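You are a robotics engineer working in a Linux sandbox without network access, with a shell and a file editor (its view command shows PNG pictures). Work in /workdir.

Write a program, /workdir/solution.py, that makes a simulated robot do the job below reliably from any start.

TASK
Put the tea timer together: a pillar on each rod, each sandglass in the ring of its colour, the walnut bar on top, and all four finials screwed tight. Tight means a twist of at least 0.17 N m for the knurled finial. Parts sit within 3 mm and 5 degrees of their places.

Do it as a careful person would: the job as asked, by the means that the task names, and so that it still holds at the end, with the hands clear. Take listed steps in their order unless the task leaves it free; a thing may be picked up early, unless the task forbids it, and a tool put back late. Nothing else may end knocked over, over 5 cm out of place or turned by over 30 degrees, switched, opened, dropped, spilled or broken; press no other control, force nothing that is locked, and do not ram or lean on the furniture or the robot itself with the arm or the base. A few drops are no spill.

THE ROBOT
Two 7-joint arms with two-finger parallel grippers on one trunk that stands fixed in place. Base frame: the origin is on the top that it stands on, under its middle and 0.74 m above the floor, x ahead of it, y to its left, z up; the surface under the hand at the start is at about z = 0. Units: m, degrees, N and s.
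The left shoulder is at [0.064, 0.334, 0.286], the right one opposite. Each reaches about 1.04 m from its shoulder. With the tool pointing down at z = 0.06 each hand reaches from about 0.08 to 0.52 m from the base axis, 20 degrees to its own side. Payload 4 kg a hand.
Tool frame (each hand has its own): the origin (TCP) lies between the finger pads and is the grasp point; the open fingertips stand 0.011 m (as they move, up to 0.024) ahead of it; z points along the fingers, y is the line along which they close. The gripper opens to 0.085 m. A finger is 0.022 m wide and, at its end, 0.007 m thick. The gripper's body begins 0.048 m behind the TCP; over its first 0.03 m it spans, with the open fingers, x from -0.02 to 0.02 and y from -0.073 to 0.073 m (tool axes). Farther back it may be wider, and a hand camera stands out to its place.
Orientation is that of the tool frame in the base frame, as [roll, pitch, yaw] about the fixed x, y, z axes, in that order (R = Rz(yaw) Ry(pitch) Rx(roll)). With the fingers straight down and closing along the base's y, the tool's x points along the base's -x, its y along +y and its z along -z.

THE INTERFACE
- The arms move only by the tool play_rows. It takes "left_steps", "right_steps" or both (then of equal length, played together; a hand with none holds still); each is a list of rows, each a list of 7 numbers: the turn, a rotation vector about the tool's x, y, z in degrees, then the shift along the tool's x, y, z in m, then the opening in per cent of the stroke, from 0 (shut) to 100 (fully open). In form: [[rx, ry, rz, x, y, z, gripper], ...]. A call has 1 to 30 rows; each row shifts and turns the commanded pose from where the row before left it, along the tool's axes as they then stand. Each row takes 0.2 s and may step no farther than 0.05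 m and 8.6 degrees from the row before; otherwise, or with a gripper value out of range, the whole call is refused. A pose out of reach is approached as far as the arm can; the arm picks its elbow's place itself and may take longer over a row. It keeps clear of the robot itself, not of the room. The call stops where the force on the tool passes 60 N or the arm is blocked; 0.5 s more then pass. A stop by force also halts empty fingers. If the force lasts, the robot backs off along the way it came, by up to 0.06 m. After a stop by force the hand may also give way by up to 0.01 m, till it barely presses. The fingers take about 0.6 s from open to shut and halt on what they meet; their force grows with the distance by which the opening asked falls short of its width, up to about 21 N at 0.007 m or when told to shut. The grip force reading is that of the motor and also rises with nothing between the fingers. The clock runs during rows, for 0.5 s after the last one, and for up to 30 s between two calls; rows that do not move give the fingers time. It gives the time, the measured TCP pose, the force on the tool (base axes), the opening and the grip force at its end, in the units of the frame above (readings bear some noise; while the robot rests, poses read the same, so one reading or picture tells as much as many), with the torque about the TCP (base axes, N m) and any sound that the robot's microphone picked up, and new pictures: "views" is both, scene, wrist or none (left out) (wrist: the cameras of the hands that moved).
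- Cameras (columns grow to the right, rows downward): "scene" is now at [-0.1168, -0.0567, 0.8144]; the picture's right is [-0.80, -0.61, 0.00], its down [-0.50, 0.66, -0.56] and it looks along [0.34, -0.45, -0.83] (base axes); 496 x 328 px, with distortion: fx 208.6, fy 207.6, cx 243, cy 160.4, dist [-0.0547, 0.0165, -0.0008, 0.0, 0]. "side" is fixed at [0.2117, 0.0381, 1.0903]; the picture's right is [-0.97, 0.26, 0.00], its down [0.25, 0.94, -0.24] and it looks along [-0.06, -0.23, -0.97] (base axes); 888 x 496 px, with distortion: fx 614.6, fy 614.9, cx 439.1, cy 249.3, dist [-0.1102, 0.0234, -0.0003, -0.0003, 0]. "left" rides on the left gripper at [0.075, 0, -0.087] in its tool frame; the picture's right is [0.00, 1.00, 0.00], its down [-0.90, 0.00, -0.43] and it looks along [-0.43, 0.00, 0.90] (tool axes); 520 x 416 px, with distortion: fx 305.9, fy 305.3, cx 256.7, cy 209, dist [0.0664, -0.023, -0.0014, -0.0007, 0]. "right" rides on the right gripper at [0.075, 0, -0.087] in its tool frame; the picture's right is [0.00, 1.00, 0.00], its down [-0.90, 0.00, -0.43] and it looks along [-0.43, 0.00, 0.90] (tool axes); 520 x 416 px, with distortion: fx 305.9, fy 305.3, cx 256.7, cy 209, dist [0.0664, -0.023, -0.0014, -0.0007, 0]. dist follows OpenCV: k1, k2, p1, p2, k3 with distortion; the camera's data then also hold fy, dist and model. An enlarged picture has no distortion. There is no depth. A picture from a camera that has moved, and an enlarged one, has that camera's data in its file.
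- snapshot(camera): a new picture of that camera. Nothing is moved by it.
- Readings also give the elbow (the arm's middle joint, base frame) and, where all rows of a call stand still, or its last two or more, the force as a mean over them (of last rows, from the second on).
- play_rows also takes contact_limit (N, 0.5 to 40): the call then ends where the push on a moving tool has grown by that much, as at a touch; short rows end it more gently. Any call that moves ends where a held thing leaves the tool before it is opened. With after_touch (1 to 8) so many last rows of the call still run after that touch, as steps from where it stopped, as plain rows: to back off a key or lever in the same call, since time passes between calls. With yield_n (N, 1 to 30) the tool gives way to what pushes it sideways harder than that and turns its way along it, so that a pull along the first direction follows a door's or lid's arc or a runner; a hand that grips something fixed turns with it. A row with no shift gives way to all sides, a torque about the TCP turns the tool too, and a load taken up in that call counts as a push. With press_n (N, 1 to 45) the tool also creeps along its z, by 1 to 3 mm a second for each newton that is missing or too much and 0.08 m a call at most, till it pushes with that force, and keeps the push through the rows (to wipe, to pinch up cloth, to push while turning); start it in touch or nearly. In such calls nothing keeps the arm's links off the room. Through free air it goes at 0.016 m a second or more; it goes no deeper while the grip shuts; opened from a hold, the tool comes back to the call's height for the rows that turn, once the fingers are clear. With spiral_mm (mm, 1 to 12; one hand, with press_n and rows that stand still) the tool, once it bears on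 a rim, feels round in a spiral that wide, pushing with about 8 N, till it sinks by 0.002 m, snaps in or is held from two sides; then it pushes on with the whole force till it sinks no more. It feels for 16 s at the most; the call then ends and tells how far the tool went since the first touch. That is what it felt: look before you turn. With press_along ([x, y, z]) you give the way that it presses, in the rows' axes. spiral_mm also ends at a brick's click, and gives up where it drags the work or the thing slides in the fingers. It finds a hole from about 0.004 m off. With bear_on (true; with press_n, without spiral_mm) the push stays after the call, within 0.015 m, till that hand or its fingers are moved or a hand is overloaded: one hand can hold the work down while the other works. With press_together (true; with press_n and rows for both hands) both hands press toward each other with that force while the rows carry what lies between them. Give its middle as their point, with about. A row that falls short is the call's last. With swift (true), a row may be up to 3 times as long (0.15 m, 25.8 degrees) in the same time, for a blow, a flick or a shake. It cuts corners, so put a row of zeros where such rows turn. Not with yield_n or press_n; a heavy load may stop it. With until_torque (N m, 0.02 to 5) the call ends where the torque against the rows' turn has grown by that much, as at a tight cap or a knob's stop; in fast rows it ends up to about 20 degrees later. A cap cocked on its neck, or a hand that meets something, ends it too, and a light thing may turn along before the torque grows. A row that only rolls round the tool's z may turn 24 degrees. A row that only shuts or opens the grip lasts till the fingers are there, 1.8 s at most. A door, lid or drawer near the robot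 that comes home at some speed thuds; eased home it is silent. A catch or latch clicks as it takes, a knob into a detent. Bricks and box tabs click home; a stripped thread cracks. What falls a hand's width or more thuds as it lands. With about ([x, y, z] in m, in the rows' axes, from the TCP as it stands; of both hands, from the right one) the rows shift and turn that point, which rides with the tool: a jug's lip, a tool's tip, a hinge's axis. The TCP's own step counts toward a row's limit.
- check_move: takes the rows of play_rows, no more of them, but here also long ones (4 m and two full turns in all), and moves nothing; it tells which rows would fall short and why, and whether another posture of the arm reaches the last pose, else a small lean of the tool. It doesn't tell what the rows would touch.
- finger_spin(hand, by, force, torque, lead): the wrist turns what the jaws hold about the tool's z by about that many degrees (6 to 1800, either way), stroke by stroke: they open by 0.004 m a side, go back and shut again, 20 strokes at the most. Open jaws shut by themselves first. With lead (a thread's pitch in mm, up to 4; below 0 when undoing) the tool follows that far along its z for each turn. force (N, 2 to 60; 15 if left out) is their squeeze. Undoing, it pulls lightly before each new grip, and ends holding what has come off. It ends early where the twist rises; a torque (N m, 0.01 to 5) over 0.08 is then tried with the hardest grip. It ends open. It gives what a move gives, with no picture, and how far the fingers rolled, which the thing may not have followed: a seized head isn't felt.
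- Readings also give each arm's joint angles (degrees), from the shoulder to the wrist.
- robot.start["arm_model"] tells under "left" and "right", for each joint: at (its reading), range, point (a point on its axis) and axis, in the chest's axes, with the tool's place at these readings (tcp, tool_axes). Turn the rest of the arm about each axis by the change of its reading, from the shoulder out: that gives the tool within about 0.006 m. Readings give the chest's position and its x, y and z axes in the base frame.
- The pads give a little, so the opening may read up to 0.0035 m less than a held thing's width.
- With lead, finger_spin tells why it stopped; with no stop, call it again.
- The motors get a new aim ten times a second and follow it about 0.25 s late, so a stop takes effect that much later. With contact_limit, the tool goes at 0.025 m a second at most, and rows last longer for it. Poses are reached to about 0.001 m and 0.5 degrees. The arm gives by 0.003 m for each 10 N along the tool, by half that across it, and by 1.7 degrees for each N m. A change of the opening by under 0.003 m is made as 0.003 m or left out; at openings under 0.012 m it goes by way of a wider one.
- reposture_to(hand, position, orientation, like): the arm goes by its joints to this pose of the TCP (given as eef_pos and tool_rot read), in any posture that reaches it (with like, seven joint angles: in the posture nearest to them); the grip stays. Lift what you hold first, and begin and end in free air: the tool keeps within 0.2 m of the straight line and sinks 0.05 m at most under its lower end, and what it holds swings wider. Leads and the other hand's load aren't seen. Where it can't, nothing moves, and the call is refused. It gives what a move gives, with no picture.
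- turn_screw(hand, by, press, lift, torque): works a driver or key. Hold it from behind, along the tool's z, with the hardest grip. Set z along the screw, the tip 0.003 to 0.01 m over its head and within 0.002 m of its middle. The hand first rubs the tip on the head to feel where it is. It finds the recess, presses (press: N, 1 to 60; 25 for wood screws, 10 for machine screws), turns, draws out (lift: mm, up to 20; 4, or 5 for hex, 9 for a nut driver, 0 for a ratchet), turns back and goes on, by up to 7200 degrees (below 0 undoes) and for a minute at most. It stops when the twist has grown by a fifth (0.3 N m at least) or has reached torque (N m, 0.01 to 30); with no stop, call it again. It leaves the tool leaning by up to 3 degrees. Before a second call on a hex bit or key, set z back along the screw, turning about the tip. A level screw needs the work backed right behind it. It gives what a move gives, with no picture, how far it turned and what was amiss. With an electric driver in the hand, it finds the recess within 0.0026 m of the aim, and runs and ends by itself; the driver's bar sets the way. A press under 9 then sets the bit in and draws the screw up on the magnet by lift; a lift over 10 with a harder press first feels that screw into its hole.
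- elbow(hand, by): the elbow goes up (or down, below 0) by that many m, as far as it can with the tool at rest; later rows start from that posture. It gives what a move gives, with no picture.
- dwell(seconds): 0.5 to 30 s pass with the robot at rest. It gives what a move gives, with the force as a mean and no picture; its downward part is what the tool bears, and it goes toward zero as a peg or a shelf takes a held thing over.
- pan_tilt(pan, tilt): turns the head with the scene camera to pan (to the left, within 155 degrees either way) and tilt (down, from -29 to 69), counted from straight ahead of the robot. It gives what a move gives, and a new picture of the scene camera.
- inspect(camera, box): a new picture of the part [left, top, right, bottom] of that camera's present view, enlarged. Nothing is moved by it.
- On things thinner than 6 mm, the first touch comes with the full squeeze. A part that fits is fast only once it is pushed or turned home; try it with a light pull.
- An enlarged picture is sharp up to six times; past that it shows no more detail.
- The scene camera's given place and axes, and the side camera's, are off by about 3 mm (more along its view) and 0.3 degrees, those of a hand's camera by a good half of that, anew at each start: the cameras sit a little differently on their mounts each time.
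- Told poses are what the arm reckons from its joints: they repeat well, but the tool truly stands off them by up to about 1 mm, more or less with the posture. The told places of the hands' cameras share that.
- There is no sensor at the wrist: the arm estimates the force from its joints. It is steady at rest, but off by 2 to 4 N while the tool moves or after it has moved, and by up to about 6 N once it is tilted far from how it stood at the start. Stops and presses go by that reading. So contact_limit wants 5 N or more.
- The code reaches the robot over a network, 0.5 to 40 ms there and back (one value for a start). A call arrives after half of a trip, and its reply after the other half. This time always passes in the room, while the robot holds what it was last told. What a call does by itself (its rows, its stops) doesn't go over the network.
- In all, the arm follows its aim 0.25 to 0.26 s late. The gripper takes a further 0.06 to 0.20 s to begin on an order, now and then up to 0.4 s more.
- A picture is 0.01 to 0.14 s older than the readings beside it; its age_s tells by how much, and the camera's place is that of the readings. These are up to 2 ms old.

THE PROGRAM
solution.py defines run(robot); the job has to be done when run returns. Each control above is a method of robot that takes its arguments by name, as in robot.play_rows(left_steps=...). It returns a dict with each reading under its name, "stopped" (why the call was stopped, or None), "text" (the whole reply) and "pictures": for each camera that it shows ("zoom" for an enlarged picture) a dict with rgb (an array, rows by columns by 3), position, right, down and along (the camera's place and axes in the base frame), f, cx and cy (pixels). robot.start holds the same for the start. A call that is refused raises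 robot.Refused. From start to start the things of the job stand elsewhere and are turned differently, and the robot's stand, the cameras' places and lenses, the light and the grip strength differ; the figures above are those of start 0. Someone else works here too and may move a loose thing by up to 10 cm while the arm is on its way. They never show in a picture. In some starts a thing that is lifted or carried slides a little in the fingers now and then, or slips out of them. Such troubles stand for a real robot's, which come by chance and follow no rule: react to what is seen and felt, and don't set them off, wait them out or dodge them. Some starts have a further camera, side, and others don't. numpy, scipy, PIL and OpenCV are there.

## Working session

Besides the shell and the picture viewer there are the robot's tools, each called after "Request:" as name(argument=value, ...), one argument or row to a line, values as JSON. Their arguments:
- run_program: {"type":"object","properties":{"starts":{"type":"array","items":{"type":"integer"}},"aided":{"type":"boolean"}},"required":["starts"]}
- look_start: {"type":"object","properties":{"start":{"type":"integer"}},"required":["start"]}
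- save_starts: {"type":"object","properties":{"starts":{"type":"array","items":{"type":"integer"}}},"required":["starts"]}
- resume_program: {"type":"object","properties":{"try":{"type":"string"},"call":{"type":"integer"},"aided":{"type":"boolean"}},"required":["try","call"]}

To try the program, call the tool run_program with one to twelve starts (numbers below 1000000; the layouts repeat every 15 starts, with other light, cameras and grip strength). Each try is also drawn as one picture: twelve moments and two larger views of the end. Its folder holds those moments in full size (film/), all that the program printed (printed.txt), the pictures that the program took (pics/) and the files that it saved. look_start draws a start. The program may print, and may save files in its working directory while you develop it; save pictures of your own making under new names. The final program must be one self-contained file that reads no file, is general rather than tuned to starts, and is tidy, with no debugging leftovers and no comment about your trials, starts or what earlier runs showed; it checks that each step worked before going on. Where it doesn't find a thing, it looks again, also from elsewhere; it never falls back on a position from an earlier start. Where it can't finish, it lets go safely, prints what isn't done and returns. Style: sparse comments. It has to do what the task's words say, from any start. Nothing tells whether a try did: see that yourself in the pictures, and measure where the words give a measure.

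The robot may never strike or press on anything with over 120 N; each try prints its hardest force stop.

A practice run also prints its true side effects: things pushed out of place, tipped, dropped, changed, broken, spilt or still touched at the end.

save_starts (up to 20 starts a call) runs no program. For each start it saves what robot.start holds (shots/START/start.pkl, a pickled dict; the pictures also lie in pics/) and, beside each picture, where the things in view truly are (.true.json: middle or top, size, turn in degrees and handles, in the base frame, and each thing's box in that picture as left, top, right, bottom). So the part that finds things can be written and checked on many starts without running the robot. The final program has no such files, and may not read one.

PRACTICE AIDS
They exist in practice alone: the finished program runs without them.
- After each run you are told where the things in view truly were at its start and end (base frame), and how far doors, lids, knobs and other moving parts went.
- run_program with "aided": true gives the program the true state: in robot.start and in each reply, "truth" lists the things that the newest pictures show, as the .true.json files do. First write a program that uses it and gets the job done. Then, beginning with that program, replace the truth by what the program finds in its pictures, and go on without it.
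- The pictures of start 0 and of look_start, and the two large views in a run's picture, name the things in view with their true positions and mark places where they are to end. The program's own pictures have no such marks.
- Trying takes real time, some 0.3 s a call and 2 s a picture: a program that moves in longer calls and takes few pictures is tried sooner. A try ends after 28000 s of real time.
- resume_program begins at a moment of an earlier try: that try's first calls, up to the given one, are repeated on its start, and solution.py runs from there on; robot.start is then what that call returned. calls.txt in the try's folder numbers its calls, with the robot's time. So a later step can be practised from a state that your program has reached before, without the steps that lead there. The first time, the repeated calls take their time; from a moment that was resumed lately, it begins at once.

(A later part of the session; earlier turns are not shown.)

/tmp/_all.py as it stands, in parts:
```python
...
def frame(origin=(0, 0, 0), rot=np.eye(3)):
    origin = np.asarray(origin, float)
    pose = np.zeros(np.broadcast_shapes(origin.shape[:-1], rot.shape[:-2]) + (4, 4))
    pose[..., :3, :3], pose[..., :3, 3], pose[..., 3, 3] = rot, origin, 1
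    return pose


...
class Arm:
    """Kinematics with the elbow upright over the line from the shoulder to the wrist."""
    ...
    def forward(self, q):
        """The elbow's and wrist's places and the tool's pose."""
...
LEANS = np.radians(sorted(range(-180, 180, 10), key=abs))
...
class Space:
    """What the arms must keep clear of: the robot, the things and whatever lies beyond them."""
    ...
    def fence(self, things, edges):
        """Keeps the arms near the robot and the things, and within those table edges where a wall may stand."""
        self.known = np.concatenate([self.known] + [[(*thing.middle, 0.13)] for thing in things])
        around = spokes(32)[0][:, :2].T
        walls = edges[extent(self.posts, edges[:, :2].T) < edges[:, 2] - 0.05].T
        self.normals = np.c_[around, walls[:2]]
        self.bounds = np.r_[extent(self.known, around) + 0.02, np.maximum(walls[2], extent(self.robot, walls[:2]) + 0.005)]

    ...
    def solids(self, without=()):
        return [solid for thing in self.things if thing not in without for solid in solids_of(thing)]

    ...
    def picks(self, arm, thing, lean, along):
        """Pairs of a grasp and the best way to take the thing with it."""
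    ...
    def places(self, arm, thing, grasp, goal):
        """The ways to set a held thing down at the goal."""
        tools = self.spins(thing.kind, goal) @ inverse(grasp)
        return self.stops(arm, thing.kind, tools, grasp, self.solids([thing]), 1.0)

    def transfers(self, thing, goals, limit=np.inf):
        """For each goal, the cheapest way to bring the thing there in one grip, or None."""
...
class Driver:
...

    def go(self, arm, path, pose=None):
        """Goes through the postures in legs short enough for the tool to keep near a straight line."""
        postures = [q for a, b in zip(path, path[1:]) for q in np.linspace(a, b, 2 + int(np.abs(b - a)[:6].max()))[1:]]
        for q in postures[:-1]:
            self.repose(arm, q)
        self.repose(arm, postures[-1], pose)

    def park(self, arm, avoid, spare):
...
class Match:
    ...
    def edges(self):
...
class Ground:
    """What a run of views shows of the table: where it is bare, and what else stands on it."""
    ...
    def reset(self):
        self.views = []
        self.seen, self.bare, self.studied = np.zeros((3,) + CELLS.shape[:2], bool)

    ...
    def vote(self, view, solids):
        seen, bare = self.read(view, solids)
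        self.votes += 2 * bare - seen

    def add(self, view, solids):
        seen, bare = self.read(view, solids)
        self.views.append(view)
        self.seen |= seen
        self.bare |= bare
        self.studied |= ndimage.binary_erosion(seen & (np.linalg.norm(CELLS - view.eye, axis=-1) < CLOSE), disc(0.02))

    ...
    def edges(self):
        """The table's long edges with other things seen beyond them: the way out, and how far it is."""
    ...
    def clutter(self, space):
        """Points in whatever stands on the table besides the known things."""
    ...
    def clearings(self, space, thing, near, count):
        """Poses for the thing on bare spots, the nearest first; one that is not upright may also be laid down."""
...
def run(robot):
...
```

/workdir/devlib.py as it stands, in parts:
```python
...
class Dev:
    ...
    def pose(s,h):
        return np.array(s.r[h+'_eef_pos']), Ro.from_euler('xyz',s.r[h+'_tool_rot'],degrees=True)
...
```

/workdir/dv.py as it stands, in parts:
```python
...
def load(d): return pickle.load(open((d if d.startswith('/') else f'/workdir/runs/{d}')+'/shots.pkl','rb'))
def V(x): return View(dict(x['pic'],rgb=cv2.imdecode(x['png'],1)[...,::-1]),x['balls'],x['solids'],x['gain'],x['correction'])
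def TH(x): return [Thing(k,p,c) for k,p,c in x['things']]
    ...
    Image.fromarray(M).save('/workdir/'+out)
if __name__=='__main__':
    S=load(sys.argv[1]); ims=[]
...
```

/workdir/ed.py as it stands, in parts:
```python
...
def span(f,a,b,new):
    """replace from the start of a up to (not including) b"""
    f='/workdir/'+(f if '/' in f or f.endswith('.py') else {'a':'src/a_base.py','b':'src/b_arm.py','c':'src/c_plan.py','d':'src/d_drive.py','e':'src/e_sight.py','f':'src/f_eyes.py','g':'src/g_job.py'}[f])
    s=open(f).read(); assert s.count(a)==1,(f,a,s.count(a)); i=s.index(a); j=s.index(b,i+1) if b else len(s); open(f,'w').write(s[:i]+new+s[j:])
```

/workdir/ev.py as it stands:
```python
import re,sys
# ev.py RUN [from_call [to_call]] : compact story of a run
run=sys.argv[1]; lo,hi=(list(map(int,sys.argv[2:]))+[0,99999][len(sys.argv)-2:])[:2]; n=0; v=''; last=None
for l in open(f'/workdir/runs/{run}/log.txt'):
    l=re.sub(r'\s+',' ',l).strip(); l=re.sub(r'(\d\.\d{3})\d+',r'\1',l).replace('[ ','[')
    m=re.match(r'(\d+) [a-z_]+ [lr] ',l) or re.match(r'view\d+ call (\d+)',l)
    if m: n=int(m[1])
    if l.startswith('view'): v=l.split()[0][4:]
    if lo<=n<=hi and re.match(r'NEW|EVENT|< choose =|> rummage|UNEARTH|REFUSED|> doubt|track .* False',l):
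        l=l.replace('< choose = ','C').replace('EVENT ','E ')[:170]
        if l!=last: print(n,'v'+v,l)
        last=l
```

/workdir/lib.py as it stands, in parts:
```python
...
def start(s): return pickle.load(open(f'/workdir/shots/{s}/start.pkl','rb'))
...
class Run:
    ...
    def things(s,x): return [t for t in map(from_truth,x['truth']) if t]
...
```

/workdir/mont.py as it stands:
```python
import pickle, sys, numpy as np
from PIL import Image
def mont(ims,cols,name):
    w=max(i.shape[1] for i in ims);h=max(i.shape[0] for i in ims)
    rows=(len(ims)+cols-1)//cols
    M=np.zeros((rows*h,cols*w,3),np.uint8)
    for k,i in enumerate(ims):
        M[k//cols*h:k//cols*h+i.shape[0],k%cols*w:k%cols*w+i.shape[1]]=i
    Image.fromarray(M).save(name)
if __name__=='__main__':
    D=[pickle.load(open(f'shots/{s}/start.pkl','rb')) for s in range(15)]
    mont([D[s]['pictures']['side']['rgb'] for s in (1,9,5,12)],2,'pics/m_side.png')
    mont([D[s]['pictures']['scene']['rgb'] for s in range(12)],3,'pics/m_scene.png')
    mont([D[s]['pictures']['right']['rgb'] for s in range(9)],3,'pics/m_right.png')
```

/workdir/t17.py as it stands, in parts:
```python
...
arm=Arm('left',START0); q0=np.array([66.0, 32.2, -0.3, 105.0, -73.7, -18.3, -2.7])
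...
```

```bash
cd /workdir
python3 - <<'EOF'
from ed import *
span('d','    def go(self, arm, path, pose=None):','        for q in postures[:-1]:','''    def go(self, arm, path, pose=None):
        """Goes through the postures in legs short enough for the tool to keep near a straight line and a load to tip little."""
        postures = []
        for a, b in zip(path, path[1:]):
            tipping = np.linalg.norm(np.subtract(*arm.forward(np.array([a, b]))[2][:, 2, :3])) * (arm in self.held)
            postures += list(np.linspace(a, b, 2 + int(max(np.abs(b - a)[:6].max(), 3 * tipping)))[1:])
''')
EOF
cat ed.py lib.py; python3 ev.py 019_start26 | sed -n 14,80p
```

```text
def sub(f,a,b):
    f='/workdir/'+(f if '/' in f or f.endswith('.py') else {'a':'src/a_base.py','b':'src/b_arm.py','c':'src/c_plan.py','d':'src/d_drive.py','e':'src/e_sight.py','f':'src/f_eyes.py','g':'src/g_job.py'}[f])
    s=open(f).read(); assert s.count(a)==1,(f,a,s.count(a)); open(f,'w').write(s.replace(a,b))
def span(f,a,b,new):
    """replace from the start of a up to (not including) b"""
    f='/workdir/'+(f if '/' in f or f.endswith('.py') else {'a':'src/a_base.py','b':'src/b_arm.py','c':'src/c_plan.py','d':'src/d_drive.py','e':'src/e_sight.py','f':'src/f_eyes.py','g':'src/g_job.py'}[f])
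    s=open(f).read(); assert s.count(a)==1,(f,a,s.count(a)); i=s.index(a); j=s.index(b,i+1) if b else len(s); open(f,'w').write(s[:i]+new+s[j:])
import glob,pickle,json,re,sys,time
_src=''.join(open(f).read() for f in sorted(glob.glob('/workdir/src/*.py')))
open('/tmp/_all.py','w').write(_src)
exec(compile(_src,'/tmp/_all.py','exec'))
np.set_printoptions(precision=4,suppress=True,linewidth=170)
def start(s): return pickle.load(open(f'/workdir/shots/{s}/start.pkl','rb'))
from PIL import Image
from mont import mont
def shots(d):
    S=pickle.load(open(f'/workdir/runs/{d}/shots.pkl','rb'))
    F=sorted((f for f in glob.glob(f'/workdir/runs/{d}/pics/*.png') if '/000_' not in f),key=lambda f:int(f.split('/')[-1].split('_')[0]))
    for f,x in zip(F,S):
        for c,p in x['pic'].items():
            assert f.endswith(c+'.png'); x['file']=f; x['p']=p
    return S
def pic(x):
    return dict(x['p'],rgb=np.array(Image.open(x['file']).convert('RGB')))
def from_truth(t):
    n=t['name']; p=frame((*t['centre'][:2],t['foot_top_z'][0]),turn(2,np.radians(t['yaw'])))
    if n=='brass pillar': return Thing('pillar',p)
    if 'sandglass' in n: return Thing('glass',p,n.split()[0])
    if 'finial' in n: return Thing('finial',p)
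    if 'top bar' in n: return Thing('bar',p)
    if 'timer base' in n: return Thing('base',p)
    if n=='pillar holder': return Thing('holder',p@frame(rot=turn(2,np.pi/2)))
    if n=='bar rest': return Thing('rest',p)
def draw(view,things,solids=None,k=1):
    im=np.clip(view.rgb,0,255).astype(np.uint8); im=cv2.resize(im,None,fx=k,fy=k,interpolation=cv2.INTER_CUBIC)
    for t in things:
        if t.kind=='rest': continue
        m=Match(view,t,[s for o in (things if solids is None else solids) if o is not t and not(o.kind==t.kind and np.linalg.norm(o.at-t.at)<.012) for s in solids_of(o)],0)
        sup=(m.merits*np.exp(-.5*(m.offsets/max(.9,.0005*m.scale))**2)).max(1,initial=0)
        for (u,v),q,c in zip(m.pixels,sup,m.crease): cv2.circle(im,(int(((u+.5)*k-.5)*8),int(((v+.5)*k-.5)*8)),6,(0,255,255) if q>.5 and c else (0,255,0) if q>.5 else (255,0,255) if q>.15 else (255,0,0),-1,cv2.LINE_AA,3)
    return im
def tool_of(r,h): return frame(r[h+'_eef_pos'],Rotation.from_euler('xyz',r[h+'_tool_rot'],degrees=True).as_matrix())
_G=np.stack(np.meshgrid(np.arange(0.0,0.5,0.01),np.arange(-0.6,0.5,0.01),[0]),-1).reshape(-1,3)
def mkview(p,cam,reading,arms,gain=None,corr=np.eye(4)):
    balls=[MAST[:-1]]; sol=list(TRUNK_SOLIDS)
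    for a in arms:
        b=a.body(a.joints(reading),hand_balls(reading[a.name+'_finger_gap'])); balls+=[a.column]
        if a.name==cam: sol+=hand_solids(tool_of(reading,cam),reading[cam+'_finger_gap']); balls+=[b[0]]
        else: balls+=list(b)
    balls=np.concatenate(balls)
    if gain is None:
        gain=balance(p['rgb'])
    v=View(p,balls,sol,gain,corr); v.gain=gain; return v
class Run:
    def __init__(s,d):
        s.S=shots(d); n=int(d.split('start')[1]); s.st=start(n%15); s.arms=[Arm(h,s.st) for h in('left','right')]; s.gain={}
        for c in ('left','right','scene','side'):
            X=[x for x in s.S if x['args']['camera']==c][:12]
            s.gain[c]=np.median([balance(np.array(Image.open(f).convert('RGB'))) for f in glob.glob(f'/workdir/runs/{d}/pics/000_{c}.png')+[x['file'] for x in X if x['control']!='inspect']],0)
    def view(s,x,corr=np.eye(4)): c=x['args']['camera']; return mkview(pic(x),c,x['reading'],s.arms,s.gain[c],corr)
    def things(s,x): return [t for t in map(from_truth,x['truth']) if t]
def layout(s):
    s%=15; T={}
    for f in glob.glob(f'/workdir/shots/{s}/pics/*.true.json'):
        for t in json.load(open(f))['things']: T[(t['name'],tuple(t['centre']))]=t
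    out=[t for t in map(from_truth,T.values()) if t and t.kind not in('base','holder','rest')]
    P=[t for t in out if t.kind=='pillar']; bar=[t for t in out if t.kind=='bar'][0]
    b={1:(.16,.005,-90),8:(.16,.005,-90),11:(.16,.005,-90),13:(.16,.005,-90),9:(.16,-.095,-90)}.get(s,(.251,-.308,-45))
    return [Thing('base',frame((b[0],b[1],0),turn(2,np.radians(b[2])))),Thing('holder',frame(np.mean([t.at for t in P],0)*[1,1,0],P[0].pose[:3,:3]@turn(2,np.pi/2))),Thing('rest',shifted(bar.pose,-.014*UP))]+out
def classes(v):
    col={'red':(255,0,0),'walnut':(120,60,20),'wood':(0,150,200),'brass':(255,130,0),'yellow':(255,255,0),'green':(0,220,0),'table':(70,70,70)}
    im=np.zeros(v.rgb.shape)
    for h in ('table','wood','walnut','brass','yellow','red','green'):
        t=v.tinted(h)[...,None]; im=im*(1-t)+t*col[h]
    return im.astype(np.uint8)
1 v0 NEW <finial [0.169 -0.314 -0. ] tilt 0.0 yaw -0.0 sc 0.80/1.00>
11 v1 NEW <finial [0.020 -0.116 -0. ] tilt 0.0 yaw 0.0 sc 0.83/1.00>
32 v9 C(<pillar [0.200 0.194 0.012 ] tilt 0.2 yaw 1.0 sc 0.58/0.73>, plan(right,cost 0.9,lean 0), slot(pillar,0.03), None) [3.3s]
37 v10 C(<pillar [0.195 0.192 0.012 ] tilt 0.3 yaw 0.9 sc 0.58/0.73>, plan(right,cost 0.9,lean 0), slot(pillar,0.03), None) [3.1s]
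61 v17 C(<pillar [0.253 0.192 0.012 ] tilt 1.0 yaw 0.9 sc 0.79/0.73>, plan(right,cost 0.9,lean 0), slot(pillar,-0.09), None) [2.2s]
83 v24 C(<pillar [0.138 0.192 0.012 ] tilt 0.6 yaw 0.9 sc 0.47/0.73>, plan(right,cost 1.0,lean 0), slot(pillar,-0.03), None) [1.1s]
108 v31 C(<pillar [0.080 0.191 0.012 ] tilt 0.9 yaw 0.9 sc 0.40/0.73>, plan(right,cost 1.5,lean 10), slot(pillar,0.09), None)
121 v34 E INJECT pillar 0.14 [0.12 0.1 0.24]
121 v34 E Trouble the pillar slipped out of the fingers
133 v36 NEW <pillar [0.127 0.133 0. ] tilt 0.0 yaw -0.0 sc 0.38/1.00>
135 v38 track pillar False sc 0.24/0.96 at [0.127 0.133 0. ] d [0. 0. 0.] tilt 0.0
135 v38 C(<pillar [0.127 0.133 0. ] tilt 0.0 yaw -0.0 sc 0.38/1.00>, plan(right,cost 0.8,lean 0), slot(pillar,0.09), None)
139 v39 track pillar False sc 0.14/1.00 at [0.127 0.133 0. ] d [0. 0. 0.] tilt 0.0
139 v39 > doubt(<pillar [0.127 0.133 0. ] tilt 0.0 yaw -0.0 sc 0.38/1.00>, view39)
141 v40 track pillar False sc 0.16/0.90 at [0.127 0.133 0. ] d [0. 0. 0.] tilt 0.0
153 v43 NEW <pillar [0.354 0.700 -0. ] tilt 0.0 yaw -0.0 sc 0.35/1.00>
154 v44 C(<pillar [0.354 0.700 -0. ] tilt 0.0 yaw -0.0 sc 0.35/1.00>, plan(left,cost 11.5,lean 10), slot(pillar,0.09), None)
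158 v45 track pillar False sc 0.06/1.00 at [0.354 0.700 -0. ] d [0. 0. 0.] tilt 0.0
158 v45 > doubt(<pillar [0.354 0.700 -0. ] tilt 0.0 yaw -0.0 sc 0.35/1.00>, view45)
161 v46 track pillar False sc 0.14/1.00 at [0.354 0.700 -0. ] d [0. 0. 0.] tilt 0.0
174 v50 > rummage([0.426 -0.481 0.008 ], 4)
176 v51 > rummage([0.623 0.226 0.008 ], 4)
187 v54 UNEARTH pillar [52, 53, 54] [0.623 0.227 0.008] <pillar [0.634 0.191 -0.002 ] tilt 88.9 yaw 4.2 sc 0.24/1.00> true [0.16, 0.095, 0.067] tilt 0 yaw -82.0 err [475. 140. -6
192 v55 UNEARTH pillar [52, 53, 54, 55] [0.623 0.227 0.008] <pillar [0.634 0.183 -0.001] tilt 89.4 yaw 178.0 sc 0.24/1.00> true [0.16, 0.095, 0.067] tilt 0 yaw -82.0 err [474. 13
192 v55 > rummage([0.355 0.587 0.008 ], 4)
197 v57 NEW <pillar [0.354 0.667 0. ] tilt 0.0 yaw -0.0 sc 0.35/1.00>
197 v57 C(<pillar [0.354 0.667 0. ] tilt 0.0 yaw -0.0 sc 0.35/1.00>, plan(left,cost 6.5,lean 10), slot(pillar,0.09), None)
201 v58 track pillar False sc 0.08/1.00 at [0.354 0.667 0. ] d [0. 0. 0.] tilt 0.0
201 v58 > doubt(<pillar [0.354 0.667 0. ] tilt 0.0 yaw -0.0 sc 0.35/1.00>, view58)
204 v59 track pillar False sc 0.10/1.00 at [0.354 0.667 0. ] d [0. 0. 0.] tilt 0.0
217 v63 > rummage([0.307 -0.480 0.008 ], 4)
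233 v66 UNEARTH pillar [64, 65, 66] [0.308 -0.481 0.008] <pillar [0.380 -0.484 0.000] tilt 89.1 yaw 88.4 sc 0.33/1.00> true [0.16, -0.025, 0.067] tilt 0 yaw -74.0 err [264. -457.
233 v66 > rummage([0.520 -0.475 0.008 ], 4)
237 v66 > rummage([0.623 0.230 0.008 ], 4)
247 v69 UNEARTH pillar [67, 68, 69] [0.623 0.23 0.008] <pillar [0.634 0.166 0.004] tilt 69.3 yaw 64.6 sc 0.23/1.00> true [0.16, 0.095, 0.067] tilt 0 yaw -82.0 err [455. 107. -47.
250 v70 UNEARTH pillar [67, 68, 69, 70] [0.623 0.23 0.008] <pillar [0.631 0.193 0.007] tilt 90.0 yaw 179.8 sc 0.24/1.00> true [0.16, 0.095, 0.067] tilt 0 yaw -82.0 err [472. 141.
250 v70 > rummage([0.354 0.667 0. ], 4)
259 v73 UNEARTH pillar [71, 72, 73] [0.354 0.667 0. ] <pillar [0.275 0.627 0.011] tilt 85.0 yaw -9.4 sc 0.25/1.00> true [0.116, 0.132, 0.008] tilt 90 yaw -71.0 err [161. 452. 8.]
261 v74 UNEARTH pillar [71, 72, 73, 74] [0.354 0.667 0. ] <pillar [0.277 0.542 0.020] tilt 96.0 yaw -27.5 sc 0.25/1.00> true [0.116, 0.132, 0.008] tilt 90 yaw -71.0 err [160. 453
261 v74 > rummage([0.624 -0.327 0.008 ], 4)
263 v75 > rummage([0.358 0.730 0.008 ], 4)
269 v78 UNEARTH pillar [76, 77, 78] [0.358 0.73 0.008] <pillar [0.277 0.633 0.008] tilt 45.4 yaw -17.1 sc 0.23/0.96> true [0.116, 0.132, 0.008] tilt 90 yaw -71.0 err [159. 471. 3
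271 v79 UNEARTH pillar [76, 77, 78, 79] [0.358 0.73 0.008] <pillar [0.276 0.568 0.016] tilt 90.2 yaw -0.8 sc 0.19/1.00> true [0.116, 0.132, 0.008] tilt 90 yaw -71.0 err [161. 479
271 v79 > rummage([0.166 0.192 -0. ], 4)
278 v82 UNEARTH pillar [80, 81, 82] [0.166 0.193 -0. ] <pillar [0.157 0.145 0.007] tilt 90.1 yaw -70.3 sc 0.62/0.93> true [0.116, 0.132, 0.008] tilt 90 yaw -71.0 err [0. -0. -0.]
278 v82 C(<pillar [0.075 0.117 0.008 ] tilt 90.0 yaw -70.6 sc 0.62/0.93>, plan(right,cost 5.6,lean 10), None, [0.459 0.083 0.008 ]) [3.6s]
299 v88 C(<pillar [0.460 0.084 0.008 ] tilt 90.0 yaw 156.8 sc 0.62/0.93>, plan(right,cost 1.9,lean 50), slot(pillar,0.09), None)
327 v95 C(<green sandglass [0.314 0.259 -0. ] tilt 0.0 yaw -0.0 sc 0.89/1.00>, plan(left,cost 0.0,lean 0), slot(glass,-0.06), None)
351 v102 C(<red sandglass [0.244 0.284 -0. ] tilt 0.0 yaw -0.0 sc 0.89/1.00>, plan(right,cost 0.2,lean 0), slot(glass,0.06), None)
367 v105 E INJECT red sandglass 0.91 [0.16 -0.06 0.26]
367 v105 E Trouble the red sandglass slipped out of the fingers
381 v109 > rummage([0.264 -0.112 0.014 ], 4)
387 v112 UNEARTH red sandglass [110, 111, 112] [0.264 -0.113 0.014] <red sandglass [0.301 -0.083 0.014] tilt 90.6 yaw 127.2 sc 0.67/1.00> true [0.264, -0.112, 0.014] tilt 90 yaw 1
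389 v113 C(<yellow sandglass [0.186 0.327 -0. ] tilt 0.0 yaw 0.0 sc 0.77/1.00>, plan(right,cost 1.1,lean 10), slot(glass,0.0), None)
421 v120 E Trouble no way was found to bring a red sandglass to its place
```

```bash
cd /workdir && cat >> dv.py <<'EOF'
def rebuild(run,i,S=None):
    """Space and Ground as at shot i"""
    S=S or load(run); st=start(int(run.split('start')[1])%15); sp=Space([Arm(h,st) for h in('left','right')],st); g=Ground()
    mapped=[k for k in range(i+1) if S[k]['tag'] in('search','calibrate','rummage','look_at')]
    for k in mapped:
        v=V(S[k]); sp.things=TH(S[min(k+1,len(S)-1)])
        if S[k]['camera']=='side': g.reset()
        g.vote(v,sp.solids()); g.add(v,sp.solids()); sp.fence(sp.things,g.edges())
    sp.things=TH(S[i]); sp.clutter=KDTree(g.clutter(sp)); return sp,g
EOF
sed -i "s/^if __name__=='__main__':/def main():/" dv.py && echo "if __name__=='__main__': main()" >> dv.py
cat > t18.py <<'EOF'
from dv import *
S=load('019_start26'); sp,g=rebuild('019_start26',120,S)
t=[t for t in sp.things if t.colour=='red'][0]; base=sp.things[0]; print(t.at,t.pose[:3,2],t.middle,base.at)
goal=base.pose@frame((.06,0,.018))
t0=time.time(); print(sp.transfers(t,[goal]),time.time()-t0)
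for lean in LEANS:
    P=[(a.name,round(s.cost,1),round(float(min([p.cost for p in sp.places(a,t,gr,goal)],default=99)),1)) for a in sp.arms for gr,s in sp.picks(a,t,lean,0)]
    if P: print(round(np.degrees(lean)),P)
spots=g.clearings(sp,t,(t.at+goal[:3,3])/2,20); print(len(spots),[s[:2,3].round(2) for s in spots[::2]])
F=sp.transfers(t,spots); print([f and round(f.cost,1) for f in F])
print([(lambda x:x and round(x.cost,1))(sp.transfers(replace(t,pose=s),[goal])[0]) for s in spots])
EOF
python3 t18.py; python3 dv.py 019_start26 110 112 121 122
```

```text
[ 0.3019 -0.0837  0.014 ] [-0.799  -0.6013 -0.    ] [ 0.2639 -0.1123  0.014 ] [0.1601 0.0044 0.    ]
[None] 0.25421738624572754
40 [array([0.3 , 0.02]), array([0.3 , 0.06]), array([ 0.38, -0.02]), array([0.38, 0.02]), array([ 0.42, -0.1 ]), array([0.38, 0.06]), array([ 0.42, -0.14]), array([ 0.42, -0.18]), array([0.42, 0.06]), array([ 0.46, -0.1 ]), array([ 0.46, -0.14]), array([ 0.38, -0.26]), array([0.42, 0.1 ]), array([0.38, 0.14]), array([ 0.42, -0.26]), array([ 0.5, -0.1]), array([ 0.46, -0.22]), array([ 0.5 , -0.14]), array([0.5 , 0.02]), array([0.38, 0.18])]
[None, None, None, None, None, None, None, None, None, None, None, None, None, None, None, None, None, None, None, None, None, None, None, None, None, None, None, None, None, None, None, None, None, None, None, None, None, None, None, None]
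[np.float64(0.0), None, np.float64(0.0), None, np.float64(0.1), None, np.float64(0.1), None, np.float64(1.7), np.float64(4.1), np.float64(0.1), None, np.float64(3.1), np.float64(2.1), np.float64(6.3), None, np.float64(0.7), None, None, np.float64(3.5), None, None, np.float64(1.2), None, np.float64(0.3), np.float64(2.3), np.float64(0.0), None, None, np.float64(4.0), None, None, None, None, None, None, None, None, np.float64(0.0), np.float64(13.1)]
```

View /workdir/pics/a.png

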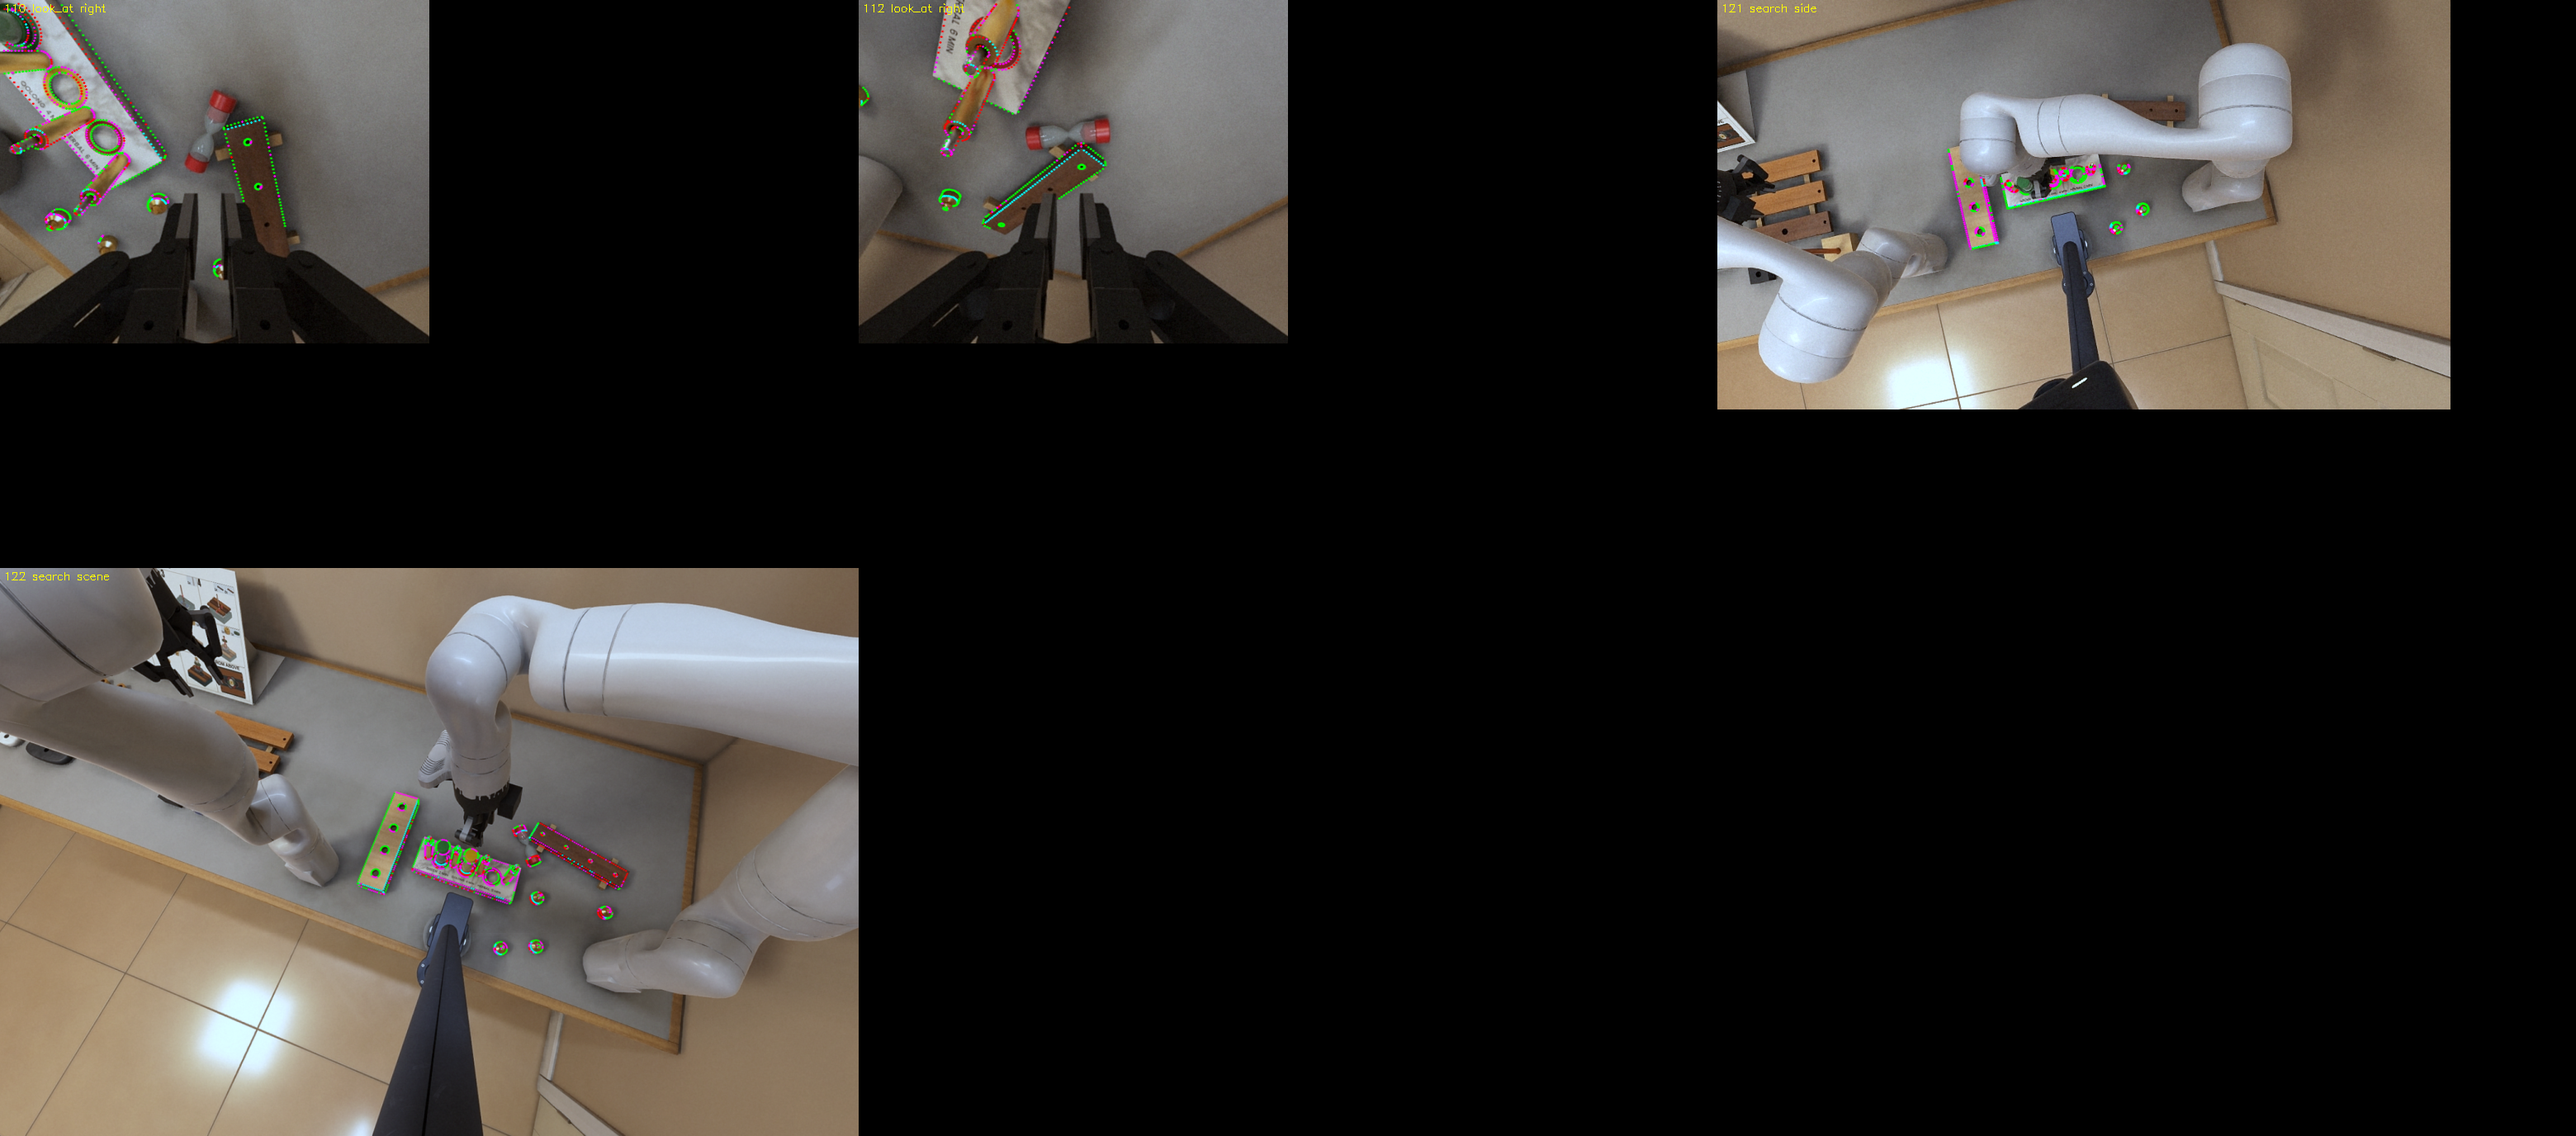

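```bash
cd /workdir && for s in 22 29; do echo == $s; n=$(grep -n "no clear way" runs/019_start$s/log.txt | head -1 | cut -d: -f1); head -$n runs/019_start$s/log.txt | grep "reposture_to l\|way_to\|park\|look_at(" | tail -14 | cut -c1-200; grep "reposture_to r" runs/019_start$s/log.txt | tail -1 | cut -c1-200; grep -c "no clear way" runs/019_start$s/log.txt; done
```

```text
== 22
    < park = True
    < way_to(left, [-2.3236  0.2567  0.      1.8173  0.1802  1.1359  1.129 ]) = ([-1.2968  0.8849 -0.0175  0.7086  0.0175  1.5446  0.0017], [-1.1689  0.5641 -0.0159  0.6836  0.1166  0.8117  0.883 ], [
    217 reposture_to l 317.7 [0.3883, -0.3961, 0.5968] [-122.1, -28.7, -135.7] F [-1.0, -3.3, 1.2] T 0.48 gap 0.0279 gf 0.1   [66.6, 32.5, -1.6, 38.9, 7.2, 46.6, 50.4]
    218 reposture_to l 320.4 [0.1998, -0.2371, 0.3615] [-149.6, 3.0, -165.1] F [-1.5, -2.2, 2.9] T 0.45 gap 0.0279 gf 0.1   [77.2, 16.6, -1.5, 84.6, 6.3, 48.8, 84.6]
    219 reposture_to l 323.1 [0.0822, 0.0956, 0.1923] [176.9, 2.1, 148.3] F [-0.5, -2.1, 0.8] T 0.26 gap 0.0279 gf 0.1   [81.8, 0.8, -7.1, 129.9, 4.6, 50.8, 119.8]
    220 reposture_to l 328.1 [0.0015, 0.0941, 0.2332] [-171.4, 7.6, -159.7] F [0.6, -1.4, -0.6] T -0.03 gap 0.0279 gf 0.0   [108.0, -3.9, -9.5, 126.3, 12.8, 57.9, 35.9]
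    221 reposture_to l 329.6 [-0.101, 0.1412, 0.2025] [172.7, 15.5, -179.3] F [1.1, -3.2, 1.1] T 0.16 gap 0.0279 gf 0.1   [132.5, 12.4, -4.6, 116.8, 6.3, 67.4, 37.9]
    222 reposture_to l 331.7 [-0.1515, 0.0303, 0.2361] [180.0, 10.1, 157.6] F [-1.3, -0.1, -0.1] T 0.03 gap 0.0279 gf 0.1   [130.1, 14.9, -3.6, 104.0, 11.4, 65.2, 63.7]
    > look_at([-0.1507  0.0301  0.043 ], ([-0.2333  0.0634  0.308 ]))
      225 reposture_to l 335.1 [-0.1496, 0.1101, 0.2249] [-180.0, 20.1, 89.8] F [-1.6, -2.5, 0.8] T 0.37 gap 0.0279 gf 0.1   [141.2, -1.4, -9.7, 128.7, 24.7, 45.2, 102.8]
    < way_to(left, [-1.2115  0.2881  0.      1.7558 -0.      1.0976 -0.0334]) = None
    > park(right, [..], [..])
    < park = True
    < way_to(left, [-1.2115  0.2881  0.      1.7558 -0.      1.0976 -0.0334]) = None
      255 reposture_to r 366.9 [0.1921, -0.4872, 0.3825] [-180.0, -0.1, -49.3] F [0.8, 1.0, 1.3] T 0.02 gap 0.0286 gf 0.1   [-50.0, -15.1, 0.3, 105.1, 0.0, 89.9, 1.0]
31
== 29
    > park(right, [..], [..])
    < park = True
    71 reposture_to l 135.7 [0.1875, -0.2451, 0.2355] [179.9, -0.1, -0.1] F [-0.5, -1.2, 0.1] T 0.01 gap 0.0161 gf 42.1   [77.4, 41.5, 0.1, 58.7, 0.0, 79.6, -77.3]
    84 reposture_to l 154.3 [0.1257, -0.1746, 0.2365] [179.9, 0.2, -7.5] F [0.4, -2.7, -0.6] T 0.0 gap 0.0279 gf 0.1   [81.9, 30.2, -0.7, 79.0, 0.2, 70.7, -75.1]
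    108 reposture_to l 177.9 [0.1664, -0.1338, 0.236] [-179.9, 0.3, -75.0] F [-0.7, -2.9, 1.6] T 0.01 gap 0.0279 gf 0.0   [75.8, 26.3, -1.8, 85.8, 0.9, 68.2, -2.8]
    > park(right, [..], [..])
    < park = True
    118 reposture_to l 193.3 [0.2305, -0.2878, 0.2362] [179.9, 0.0, -74.9] F [-1.5, -1.7, 1.3] T -0.05 gap 0.0161 gf 42.5   [73.9, 51.0, -1.4, 40.0, 0.9, 89.1, 0.1]
    > park(right, [..], [..])
    < park = True
    < way_to(left, [-2.3149  0.341   0.      1.6957  0.1361  1.2267  0.7728]) = None
    > park(right, [..], [..])
    < park = True
    < way_to(left, [-2.3149  0.341   0.      1.6957  0.1361  1.2267  0.7728]) = None
      159 reposture_to r 261.2 [0.1922, -0.4868, 0.3823] [179.9, -0.2, -49.7] F [-1.4, -1.1, 1.5] T -0.02 gap 0.0279 gf 0.0   [-50.2, -15.2, 0.0, 105.2, 0.1, 89.8, 0.4]
35
```

```bash
cd /workdir && python3 ev.py 019_start22 | cut -c1-150 | tail -32;  python3 ev.py 019_start29 | cut -c1-150 | tail -16
```

```text
80 v23 > doubt(<pillar [0.255 -0.527 -0. ] tilt 0.0 yaw -0.0 sc 0.46/1.00>, view23)
82 v24 track pillar False sc 0.04/1.00 at [0.255 -0.527 -0. ] d [0. 0. 0.] tilt 0.0
93 v26 NEW <pillar [-0.150 0.030 -0. ] tilt 0.0 yaw -0.0 sc 0.38/1.00>
95 v28 C(<pillar [0.199 -0.037 0.012 ] tilt 0.4 yaw 62.9 sc 0.43/0.73>, plan(right,cost 0.8,lean 0), slot(pillar,0.09), None) [3.3s]
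121 v35 C(<pillar [0.147 -0.139 0.012 ] tilt 0.6 yaw 62.9 sc 0.38/0.73>, plan(left,cost 1.1,lean 0), slot(pillar,-0.09), None) [2.2s]
130 v37 E Trouble the pillar slipped out of the fingers
133 v38 NEW <pillar [0.200 -0.043 0.012 ] tilt 0.3 yaw 62.9 sc 0.31/0.73>
145 v41 C(<pillar [0.200 -0.043 0.012 ] tilt 0.3 yaw 63.0 sc 0.31/0.73>, plan(left,cost 1.0,lean 0), slot(pillar,-0.03), None) [1.9s]
149 v42 E moved pillar [0.201 -0.044 0.012] [-0.055 -0.097 0. ]
149 v42 C(<pillar [0.144 -0.141 0.012 ] tilt 0.9 yaw 62.8 sc 0.31/0.73>, plan(right,cost 1.2,lean 10), slot(pillar,0.03), None) [1.8s]
176 v49 C(<pillar [0.120 -0.191 0.012 ] tilt 0.4 yaw 62.8 sc 0.43/0.73>, plan(left,cost 1.4,lean 0), slot(pillar,-0.03), None) [1.1s]
207 v56 C(<pillar [-0.150 0.030 -0. ] tilt 0.0 yaw -0.0 sc 0.38/1.00>, plan(left,cost 1.7,lean 10), slot(pillar,-0.09), None)
224 v57 track pillar False sc 0.09/1.00 at [-0.150 0.030 -0. ] d [0. 0. 0.] tilt 0.0
224 v57 > doubt(<pillar [-0.150 0.030 -0. ] tilt 0.0 yaw -0.0 sc 0.38/1.00>, view57)
226 v58 track pillar False sc 0.16/1.00 at [-0.150 0.030 -0. ] d [0. 0. 0.] tilt 0.0
227 v59 NEW <pillar [0.200 -0.043 0.012 ] tilt 0.2 yaw 62.8 sc 0.31/0.73>
239 v62 C(<pillar [0.200 -0.043 0.012 ] tilt 0.2 yaw 62.8 sc 0.31/0.73>, plan(left,cost 1.1,lean 0), slot(pillar,-0.09), None)
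241 v62 E Blocked the left arm has no clear way
241 v62 C(<pillar [0.200 -0.043 0.012 ] tilt 0.2 yaw 62.8 sc 0.31/0.73>, plan(left,cost 1.1,lean 0), slot(pillar,-0.09), None)
243 v62 E Blocked the left arm has no clear way
243 v62 C(<pillar [0.200 -0.043 0.012 ] tilt 0.2 yaw 62.8 sc 0.31/0.73>, plan(left,cost 1.1,lean 0), slot(pillar,-0.09), None)
245 v62 E Blocked the left arm has no clear way
245 v62 C(<pillar [0.200 -0.043 0.012 ] tilt 0.2 yaw 62.8 sc 0.31/0.73>, plan(left,cost 1.1,lean 0), slot(pillar,-0.09), None)
247 v62 E Blocked the left arm has no clear way
247 v62 C(<pillar [0.200 -0.043 0.012 ] tilt 0.2 yaw 62.8 sc 0.31/0.73>, plan(left,cost 1.1,lean 0), slot(pillar,-0.09), None)
249 v62 E Blocked the left arm has no clear way
249 v62 C(<pillar [0.200 -0.043 0.012 ] tilt 0.2 yaw 62.8 sc 0.31/0.73>, plan(left,cost 1.1,lean 0), slot(pillar,-0.09), None)
251 v62 E Blocked the left arm has no clear way
251 v62 C(<pillar [0.200 -0.043 0.012 ] tilt 0.2 yaw 62.8 sc 0.31/0.73>, plan(left,cost 1.1,lean 0), slot(pillar,-0.09), None)
253 v62 E Blocked the left arm has no clear way
253 v62 C(<pillar [0.200 -0.043 0.012 ] tilt 0.2 yaw 62.8 sc 0.31/0.73>, plan(left,cost 1.1,lean 0), slot(pillar,-0.09), None)
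255 v62 E Blocked the left arm has no clear way
135 v37 C(<pillar [-0.158 0.019 -0. ] tilt 0.0 yaw 0.0 sc 0.32/1.00>, plan(left,cost 3.7,lean 10), slot(pillar,0.03), None)
138 v37 E Blocked the left arm has no clear way
138 v37 C(<pillar [-0.158 0.019 -0. ] tilt 0.0 yaw 0.0 sc 0.32/1.00>, plan(left,cost 3.7,lean 10), slot(pillar,0.03), None)
141 v37 E Blocked the left arm has no clear way
141 v37 C(<pillar [-0.158 0.019 -0. ] tilt 0.0 yaw 0.0 sc 0.32/1.00>, plan(left,cost 3.9,lean 10), slot(pillar,0.03), None)
144 v37 E Blocked the left arm has no clear way
144 v37 C(<pillar [-0.158 0.019 -0. ] tilt 0.0 yaw 0.0 sc 0.32/1.00>, plan(left,cost 4.5,lean 10), slot(pillar,0.03), None) [1.3s]
147 v37 E Blocked the left arm has no clear way
147 v37 C(<pillar [-0.158 0.019 -0. ] tilt 0.0 yaw 0.0 sc 0.32/1.00>, plan(left,cost 4.6,lean 10), slot(pillar,0.03), None) [1.3s]
150 v37 E Blocked the left arm has no clear way
150 v37 C(<pillar [-0.158 0.019 -0. ] tilt 0.0 yaw 0.0 sc 0.32/1.00>, plan(right,cost 5.0,lean 10), slot(pillar,0.03), None) [1.4s]
154 v37 E Blocked the right arm has no clear way
154 v37 C(<pillar [-0.158 0.019 -0. ] tilt 0.0 yaw 0.0 sc 0.32/1.00>, plan(right,cost 5.2,lean 10), slot(pillar,0.03), None) [1.4s]
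157 v37 E Blocked the right arm has no clear way
157 v37 C(<pillar [-0.158 0.019 -0. ] tilt 0.0 yaw 0.0 sc 0.32/1.00>, plan(left,cost 5.4,lean 10), slot(pillar,0.03), None) [1.5s]
159 v37 E Blocked the left arm has no clear way
```

```bash
cd /workdir && for s in 20 21 24; do echo == $s; python3 ev.py 019_start$s | grep -v "^1 v0" | grep -i -A1 "finial\|gauge\|Trouble" | cut -c1-175 | tail -22; done
```

```text
== 20
124 v34 NEW <pillar [0.178 -0.103 0.012 ] tilt 0.1 yaw 41.8 sc 0.31/0.73>
--
447 v115 E Trouble the green sandglass slipped out of the fingers
461 v119 NEW <green sandglass [0.183 -0.171 -0. ] tilt 0.0 yaw -0.0 sc 0.40/0.62>
--
504 v131 E gauge red sandglass True [-2.9 0.4 7.8] [-0. -3. 0.]
517 v135 C(<yellow sandglass [0.084 -0.219 -0. ] tilt 0.0 yaw 0.0 sc 0.55/1.00>, plan(left,cost 1.8,lean 20), slot(glass,0.0), None)
--
634 v164 C(<finial [0.396 -0.577 -0. ] tilt 0.0 yaw -0.0 sc 0.70/1.00>, plan(right,cost 1.6,lean 0), slot(finial,0.09), None) [4.3s]
647 v167 E INJECT finial 0.24 [0.37 -0.48 0.19]
647 v167 E Trouble the finial slipped out of the fingers
649 v168 NEW <finial [0.399 -0.497 -0. ] tilt 0.0 yaw -0.0 sc 0.71/1.00>
661 v171 C(<finial [0.397 -0.490 0. ] tilt 0.0 yaw -0.0 sc 0.71/1.00>, plan(right,cost 1.6,lean 0), slot(finial,0.09), None) [4.5s]
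669 v173 E Trouble the fingers did not close on the finial
684 v177 C(<finial [0.397 -0.488 -0. ] tilt 0.0 yaw -0.0 sc 0.71/1.00>, plan(right,cost 1.6,lean 0), slot(finial,0.09), None) [4.8s]
692 v179 E Trouble the fingers did not close on the finial
707 v183 C(<finial [0.395 -0.487 -0. ] tilt 0.0 yaw -0.0 sc 0.71/1.00>, plan(right,cost 1.6,lean 0), slot(finial,0.09), None) [4.2s]
715 v185 E Trouble the fingers did not close on the finial
730 v189 C(<finial [0.394 -0.486 0. ] tilt 0.0 yaw 0.0 sc 0.71/1.00>, plan(right,cost 1.6,lean 0), slot(finial,0.09), None) [4.2s]
739 v191 E Trouble the fingers did not close on the finial
754 v195 C(<finial [0.395 -0.483 0. ] tilt 0.0 yaw 0.0 sc 0.71/1.00>, plan(right,cost 1.6,lean 0), slot(finial,0.09), None) [4.7s]
762 v197 E Trouble the fingers did not close on the finial
== 21
460 v128 E gauge finial True [0.2 -0.2 4.8] [0. 0. 0.]
479 v133 C(<finial [0.422 -0.461 0. ] tilt 0.0 yaw -0.0 sc 0.49/1.00>, plan(right,cost 1.6,lean 0), slot(finial,0.09), None) [2.6s]
489 v136 E gauge finial False [0. 0. 0.] [0. 0. 0.]
489 v136 E Trouble the finial does not sit in the fingers as it should
492 v137 E gauge finial False [0. 0. 0.] [0. 0. 0.]
515 v143 C(<finial [0.460 -0.419 0. ] tilt 0.0 yaw -22.5 sc 0.49/1.00>, plan(right,cost 1.6,lean 0), slot(finial,0.09), None) [2.5s]
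526 v146 E gauge finial False [0. 0. 0.] [0. 0. 0.]
526 v146 E Trouble the finial does not sit in the fingers as it should
529 v147 E gauge finial False [0. 0. 0.] [0. 0. 0.]
549 v153 C(<finial [0.422 -0.460 0. ] tilt 0.0 yaw -15.0 sc 0.49/1.00>, plan(right,cost 1.6,lean 0), slot(finial,0.09), None) [2.6s]
559 v156 E gauge finial False [0. 0. 0.] [0. 0. 0.]
559 v156 E Trouble the finial does not sit in the fingers as it should
562 v157 E gauge finial False [0. 0. 0.] [0. 0. 0.]
585 v163 C(<finial [0.458 -0.420 -0. ] tilt 0.0 yaw -22.5 sc 0.49/1.00>, plan(right,cost 1.6,lean 0), slot(finial,0.09), None) [2.6s]
596 v166 E gauge finial False [0. 0. 0.] [0. 0. 0.]
596 v166 E Trouble the finial does not sit in the fingers as it should
599 v167 E gauge finial False [0. 0. 0.] [0. 0. 0.]
619 v173 C(<finial [0.421 -0.459 0. ] tilt 0.0 yaw -15.0 sc 0.49/1.00>, plan(right,cost 1.6,lean 0), slot(finial,0.09), None) [2.6s]
629 v176 E gauge finial False [0. 0. 0.] [0. 0. 0.]
629 v176 E Trouble the finial does not sit in the fingers as it should
632 v177 E gauge finial False [0. 0. 0.] [0. 0. 0.]
634 v178 E gauge finial True [0.1 0.1 4.8] [0. 0. 0.]
== 24
733 v212 UNEARTH finial [210, 211, 212] [0.04 -0.39 0. ] <finial [-0.047 -0.549 0.007] tilt 145.9 yaw -162.0 sc 0.49/1.00> true [0.02, -0.259, 0.013] tilt 0 yaw -101.0 err [-6
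735 v213 UNEARTH finial [210, 211, 212, 213] [0.04 -0.39 0. ] <finial [-0.021 -0.419 0.054] tilt 71.4 yaw -15.1 sc 0.39/1.00> true [0.02, -0.259, 0.013] tilt 0 yaw -101.0 err 
748 v217 > rummage([0.160 -0.005 0. ], 4)
755 v220 UNEARTH finial [218, 219, 220] [0.161 -0.005 0. ] <finial [0.150 -0.023 0.128] tilt 31.8 yaw 17.6 sc 0.35/0.93> true [0.152, -0.025, 0.135] tilt 90 yaw -20.0 err [6. 
757 v221 UNEARTH finial [218, 219, 220, 221] [0.161 -0.005 0. ] <finial [0.158 -0.026 0.14 ] tilt 124.6 yaw -153.6 sc 0.34/1.00> true [0.152, -0.025, 0.135] tilt 90 yaw -20.0 
757 v221 > rummage([0.160 -0.095 0. ], 4)
764 v224 UNEARTH finial [222, 223, 224] [0.16 -0.095 0. ] <finial [0.153 -0.025 0.135] tilt 100.2 yaw -179.1 sc 0.39/0.81> true [0.152, -0.025, 0.135] tilt 90 yaw -20.0 err [5
768 v225 UNEARTH finial [222, 223, 224, 225] [0.16 -0.095 0. ] <finial [0.156 -0.014 0.133] tilt 80.6 yaw -12.4 sc 0.35/0.73> true [0.152, -0.025, 0.135] tilt 90 yaw -20.0 err
768 v225 > rummage([0.146 0.152 -0. ], 4)
775 v228 UNEARTH finial [226, 227, 228] [0.146 0.152 -0. ] <finial [0.194 0.014 0.094] tilt 77.7 yaw -119.1 sc 0.27/1.00> true [0.152, -0.025, 0.135] tilt 90 yaw -20.0 err [53
778 v229 UNEARTH finial [226, 227, 228, 229] [0.146 0.152 -0. ] <finial [0.194 0.013 0.093] tilt 62.2 yaw -97.1 sc 0.22/1.00> true [0.152, -0.025, 0.135] tilt 90 yaw -20.0 err
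778 v229 > rummage([0.286 -0.305 0. ], 4)
785 v232 UNEARTH finial [230, 231, 232] [0.287 -0.305 0. ] <finial [0.138 -0.461 0.062] tilt 30.1 yaw 119.2 sc 0.34/1.00> true [0.124, -0.265, 0.013] tilt 0 yaw -54.0 err [14.
787 v233 UNEARTH finial [230, 231, 232, 233] [0.287 -0.305 0. ] <finial [0.171 -0.188 0.065] tilt 100.6 yaw -71.4 sc 0.26/1.00> true [0.124, -0.265, 0.013] tilt 0 yaw -54.0 er
787 v233 > rummage([-0.07 -0.01 -0. ], 1)
--
801 v238 UNEARTH finial [236, 237, 238] [0.076 0.444 0.013] <finial [0.111 0.436 0.049] tilt 88.7 yaw -72.6 sc 0.44/1.00> true [0.152, -0.025, 0.135] tilt 90 yaw -20.0 err [-5
812 v239 UNEARTH finial [236, 237, 238, 239] [0.076 0.444 0.013] <finial [0.114 0.431 0.054] tilt 89.8 yaw 113.5 sc 0.44/1.00> true [0.152, -0.025, 0.135] tilt 90 yaw -20.0 er
812 v239 > rummage([0.61 -0.07 0. ], 1)
--
824 v243 UNEARTH finial [241, 242, 243] [0.69 -0.14 0. ] <finial [0.628 -0.288 0.008] tilt 134.7 yaw -4.2 sc 0.56/1.00> true [0.124, -0.265, 0.013] tilt 0 yaw -54.0 err [496. 
824 v243 C(<finial [0.019 -0.257 -0. ] tilt 0.0 yaw 0.0 sc 0.64/1.00>, plan(right,cost 8.3,lean 40), slot(finial,-0.03), None) [6.0s]
```

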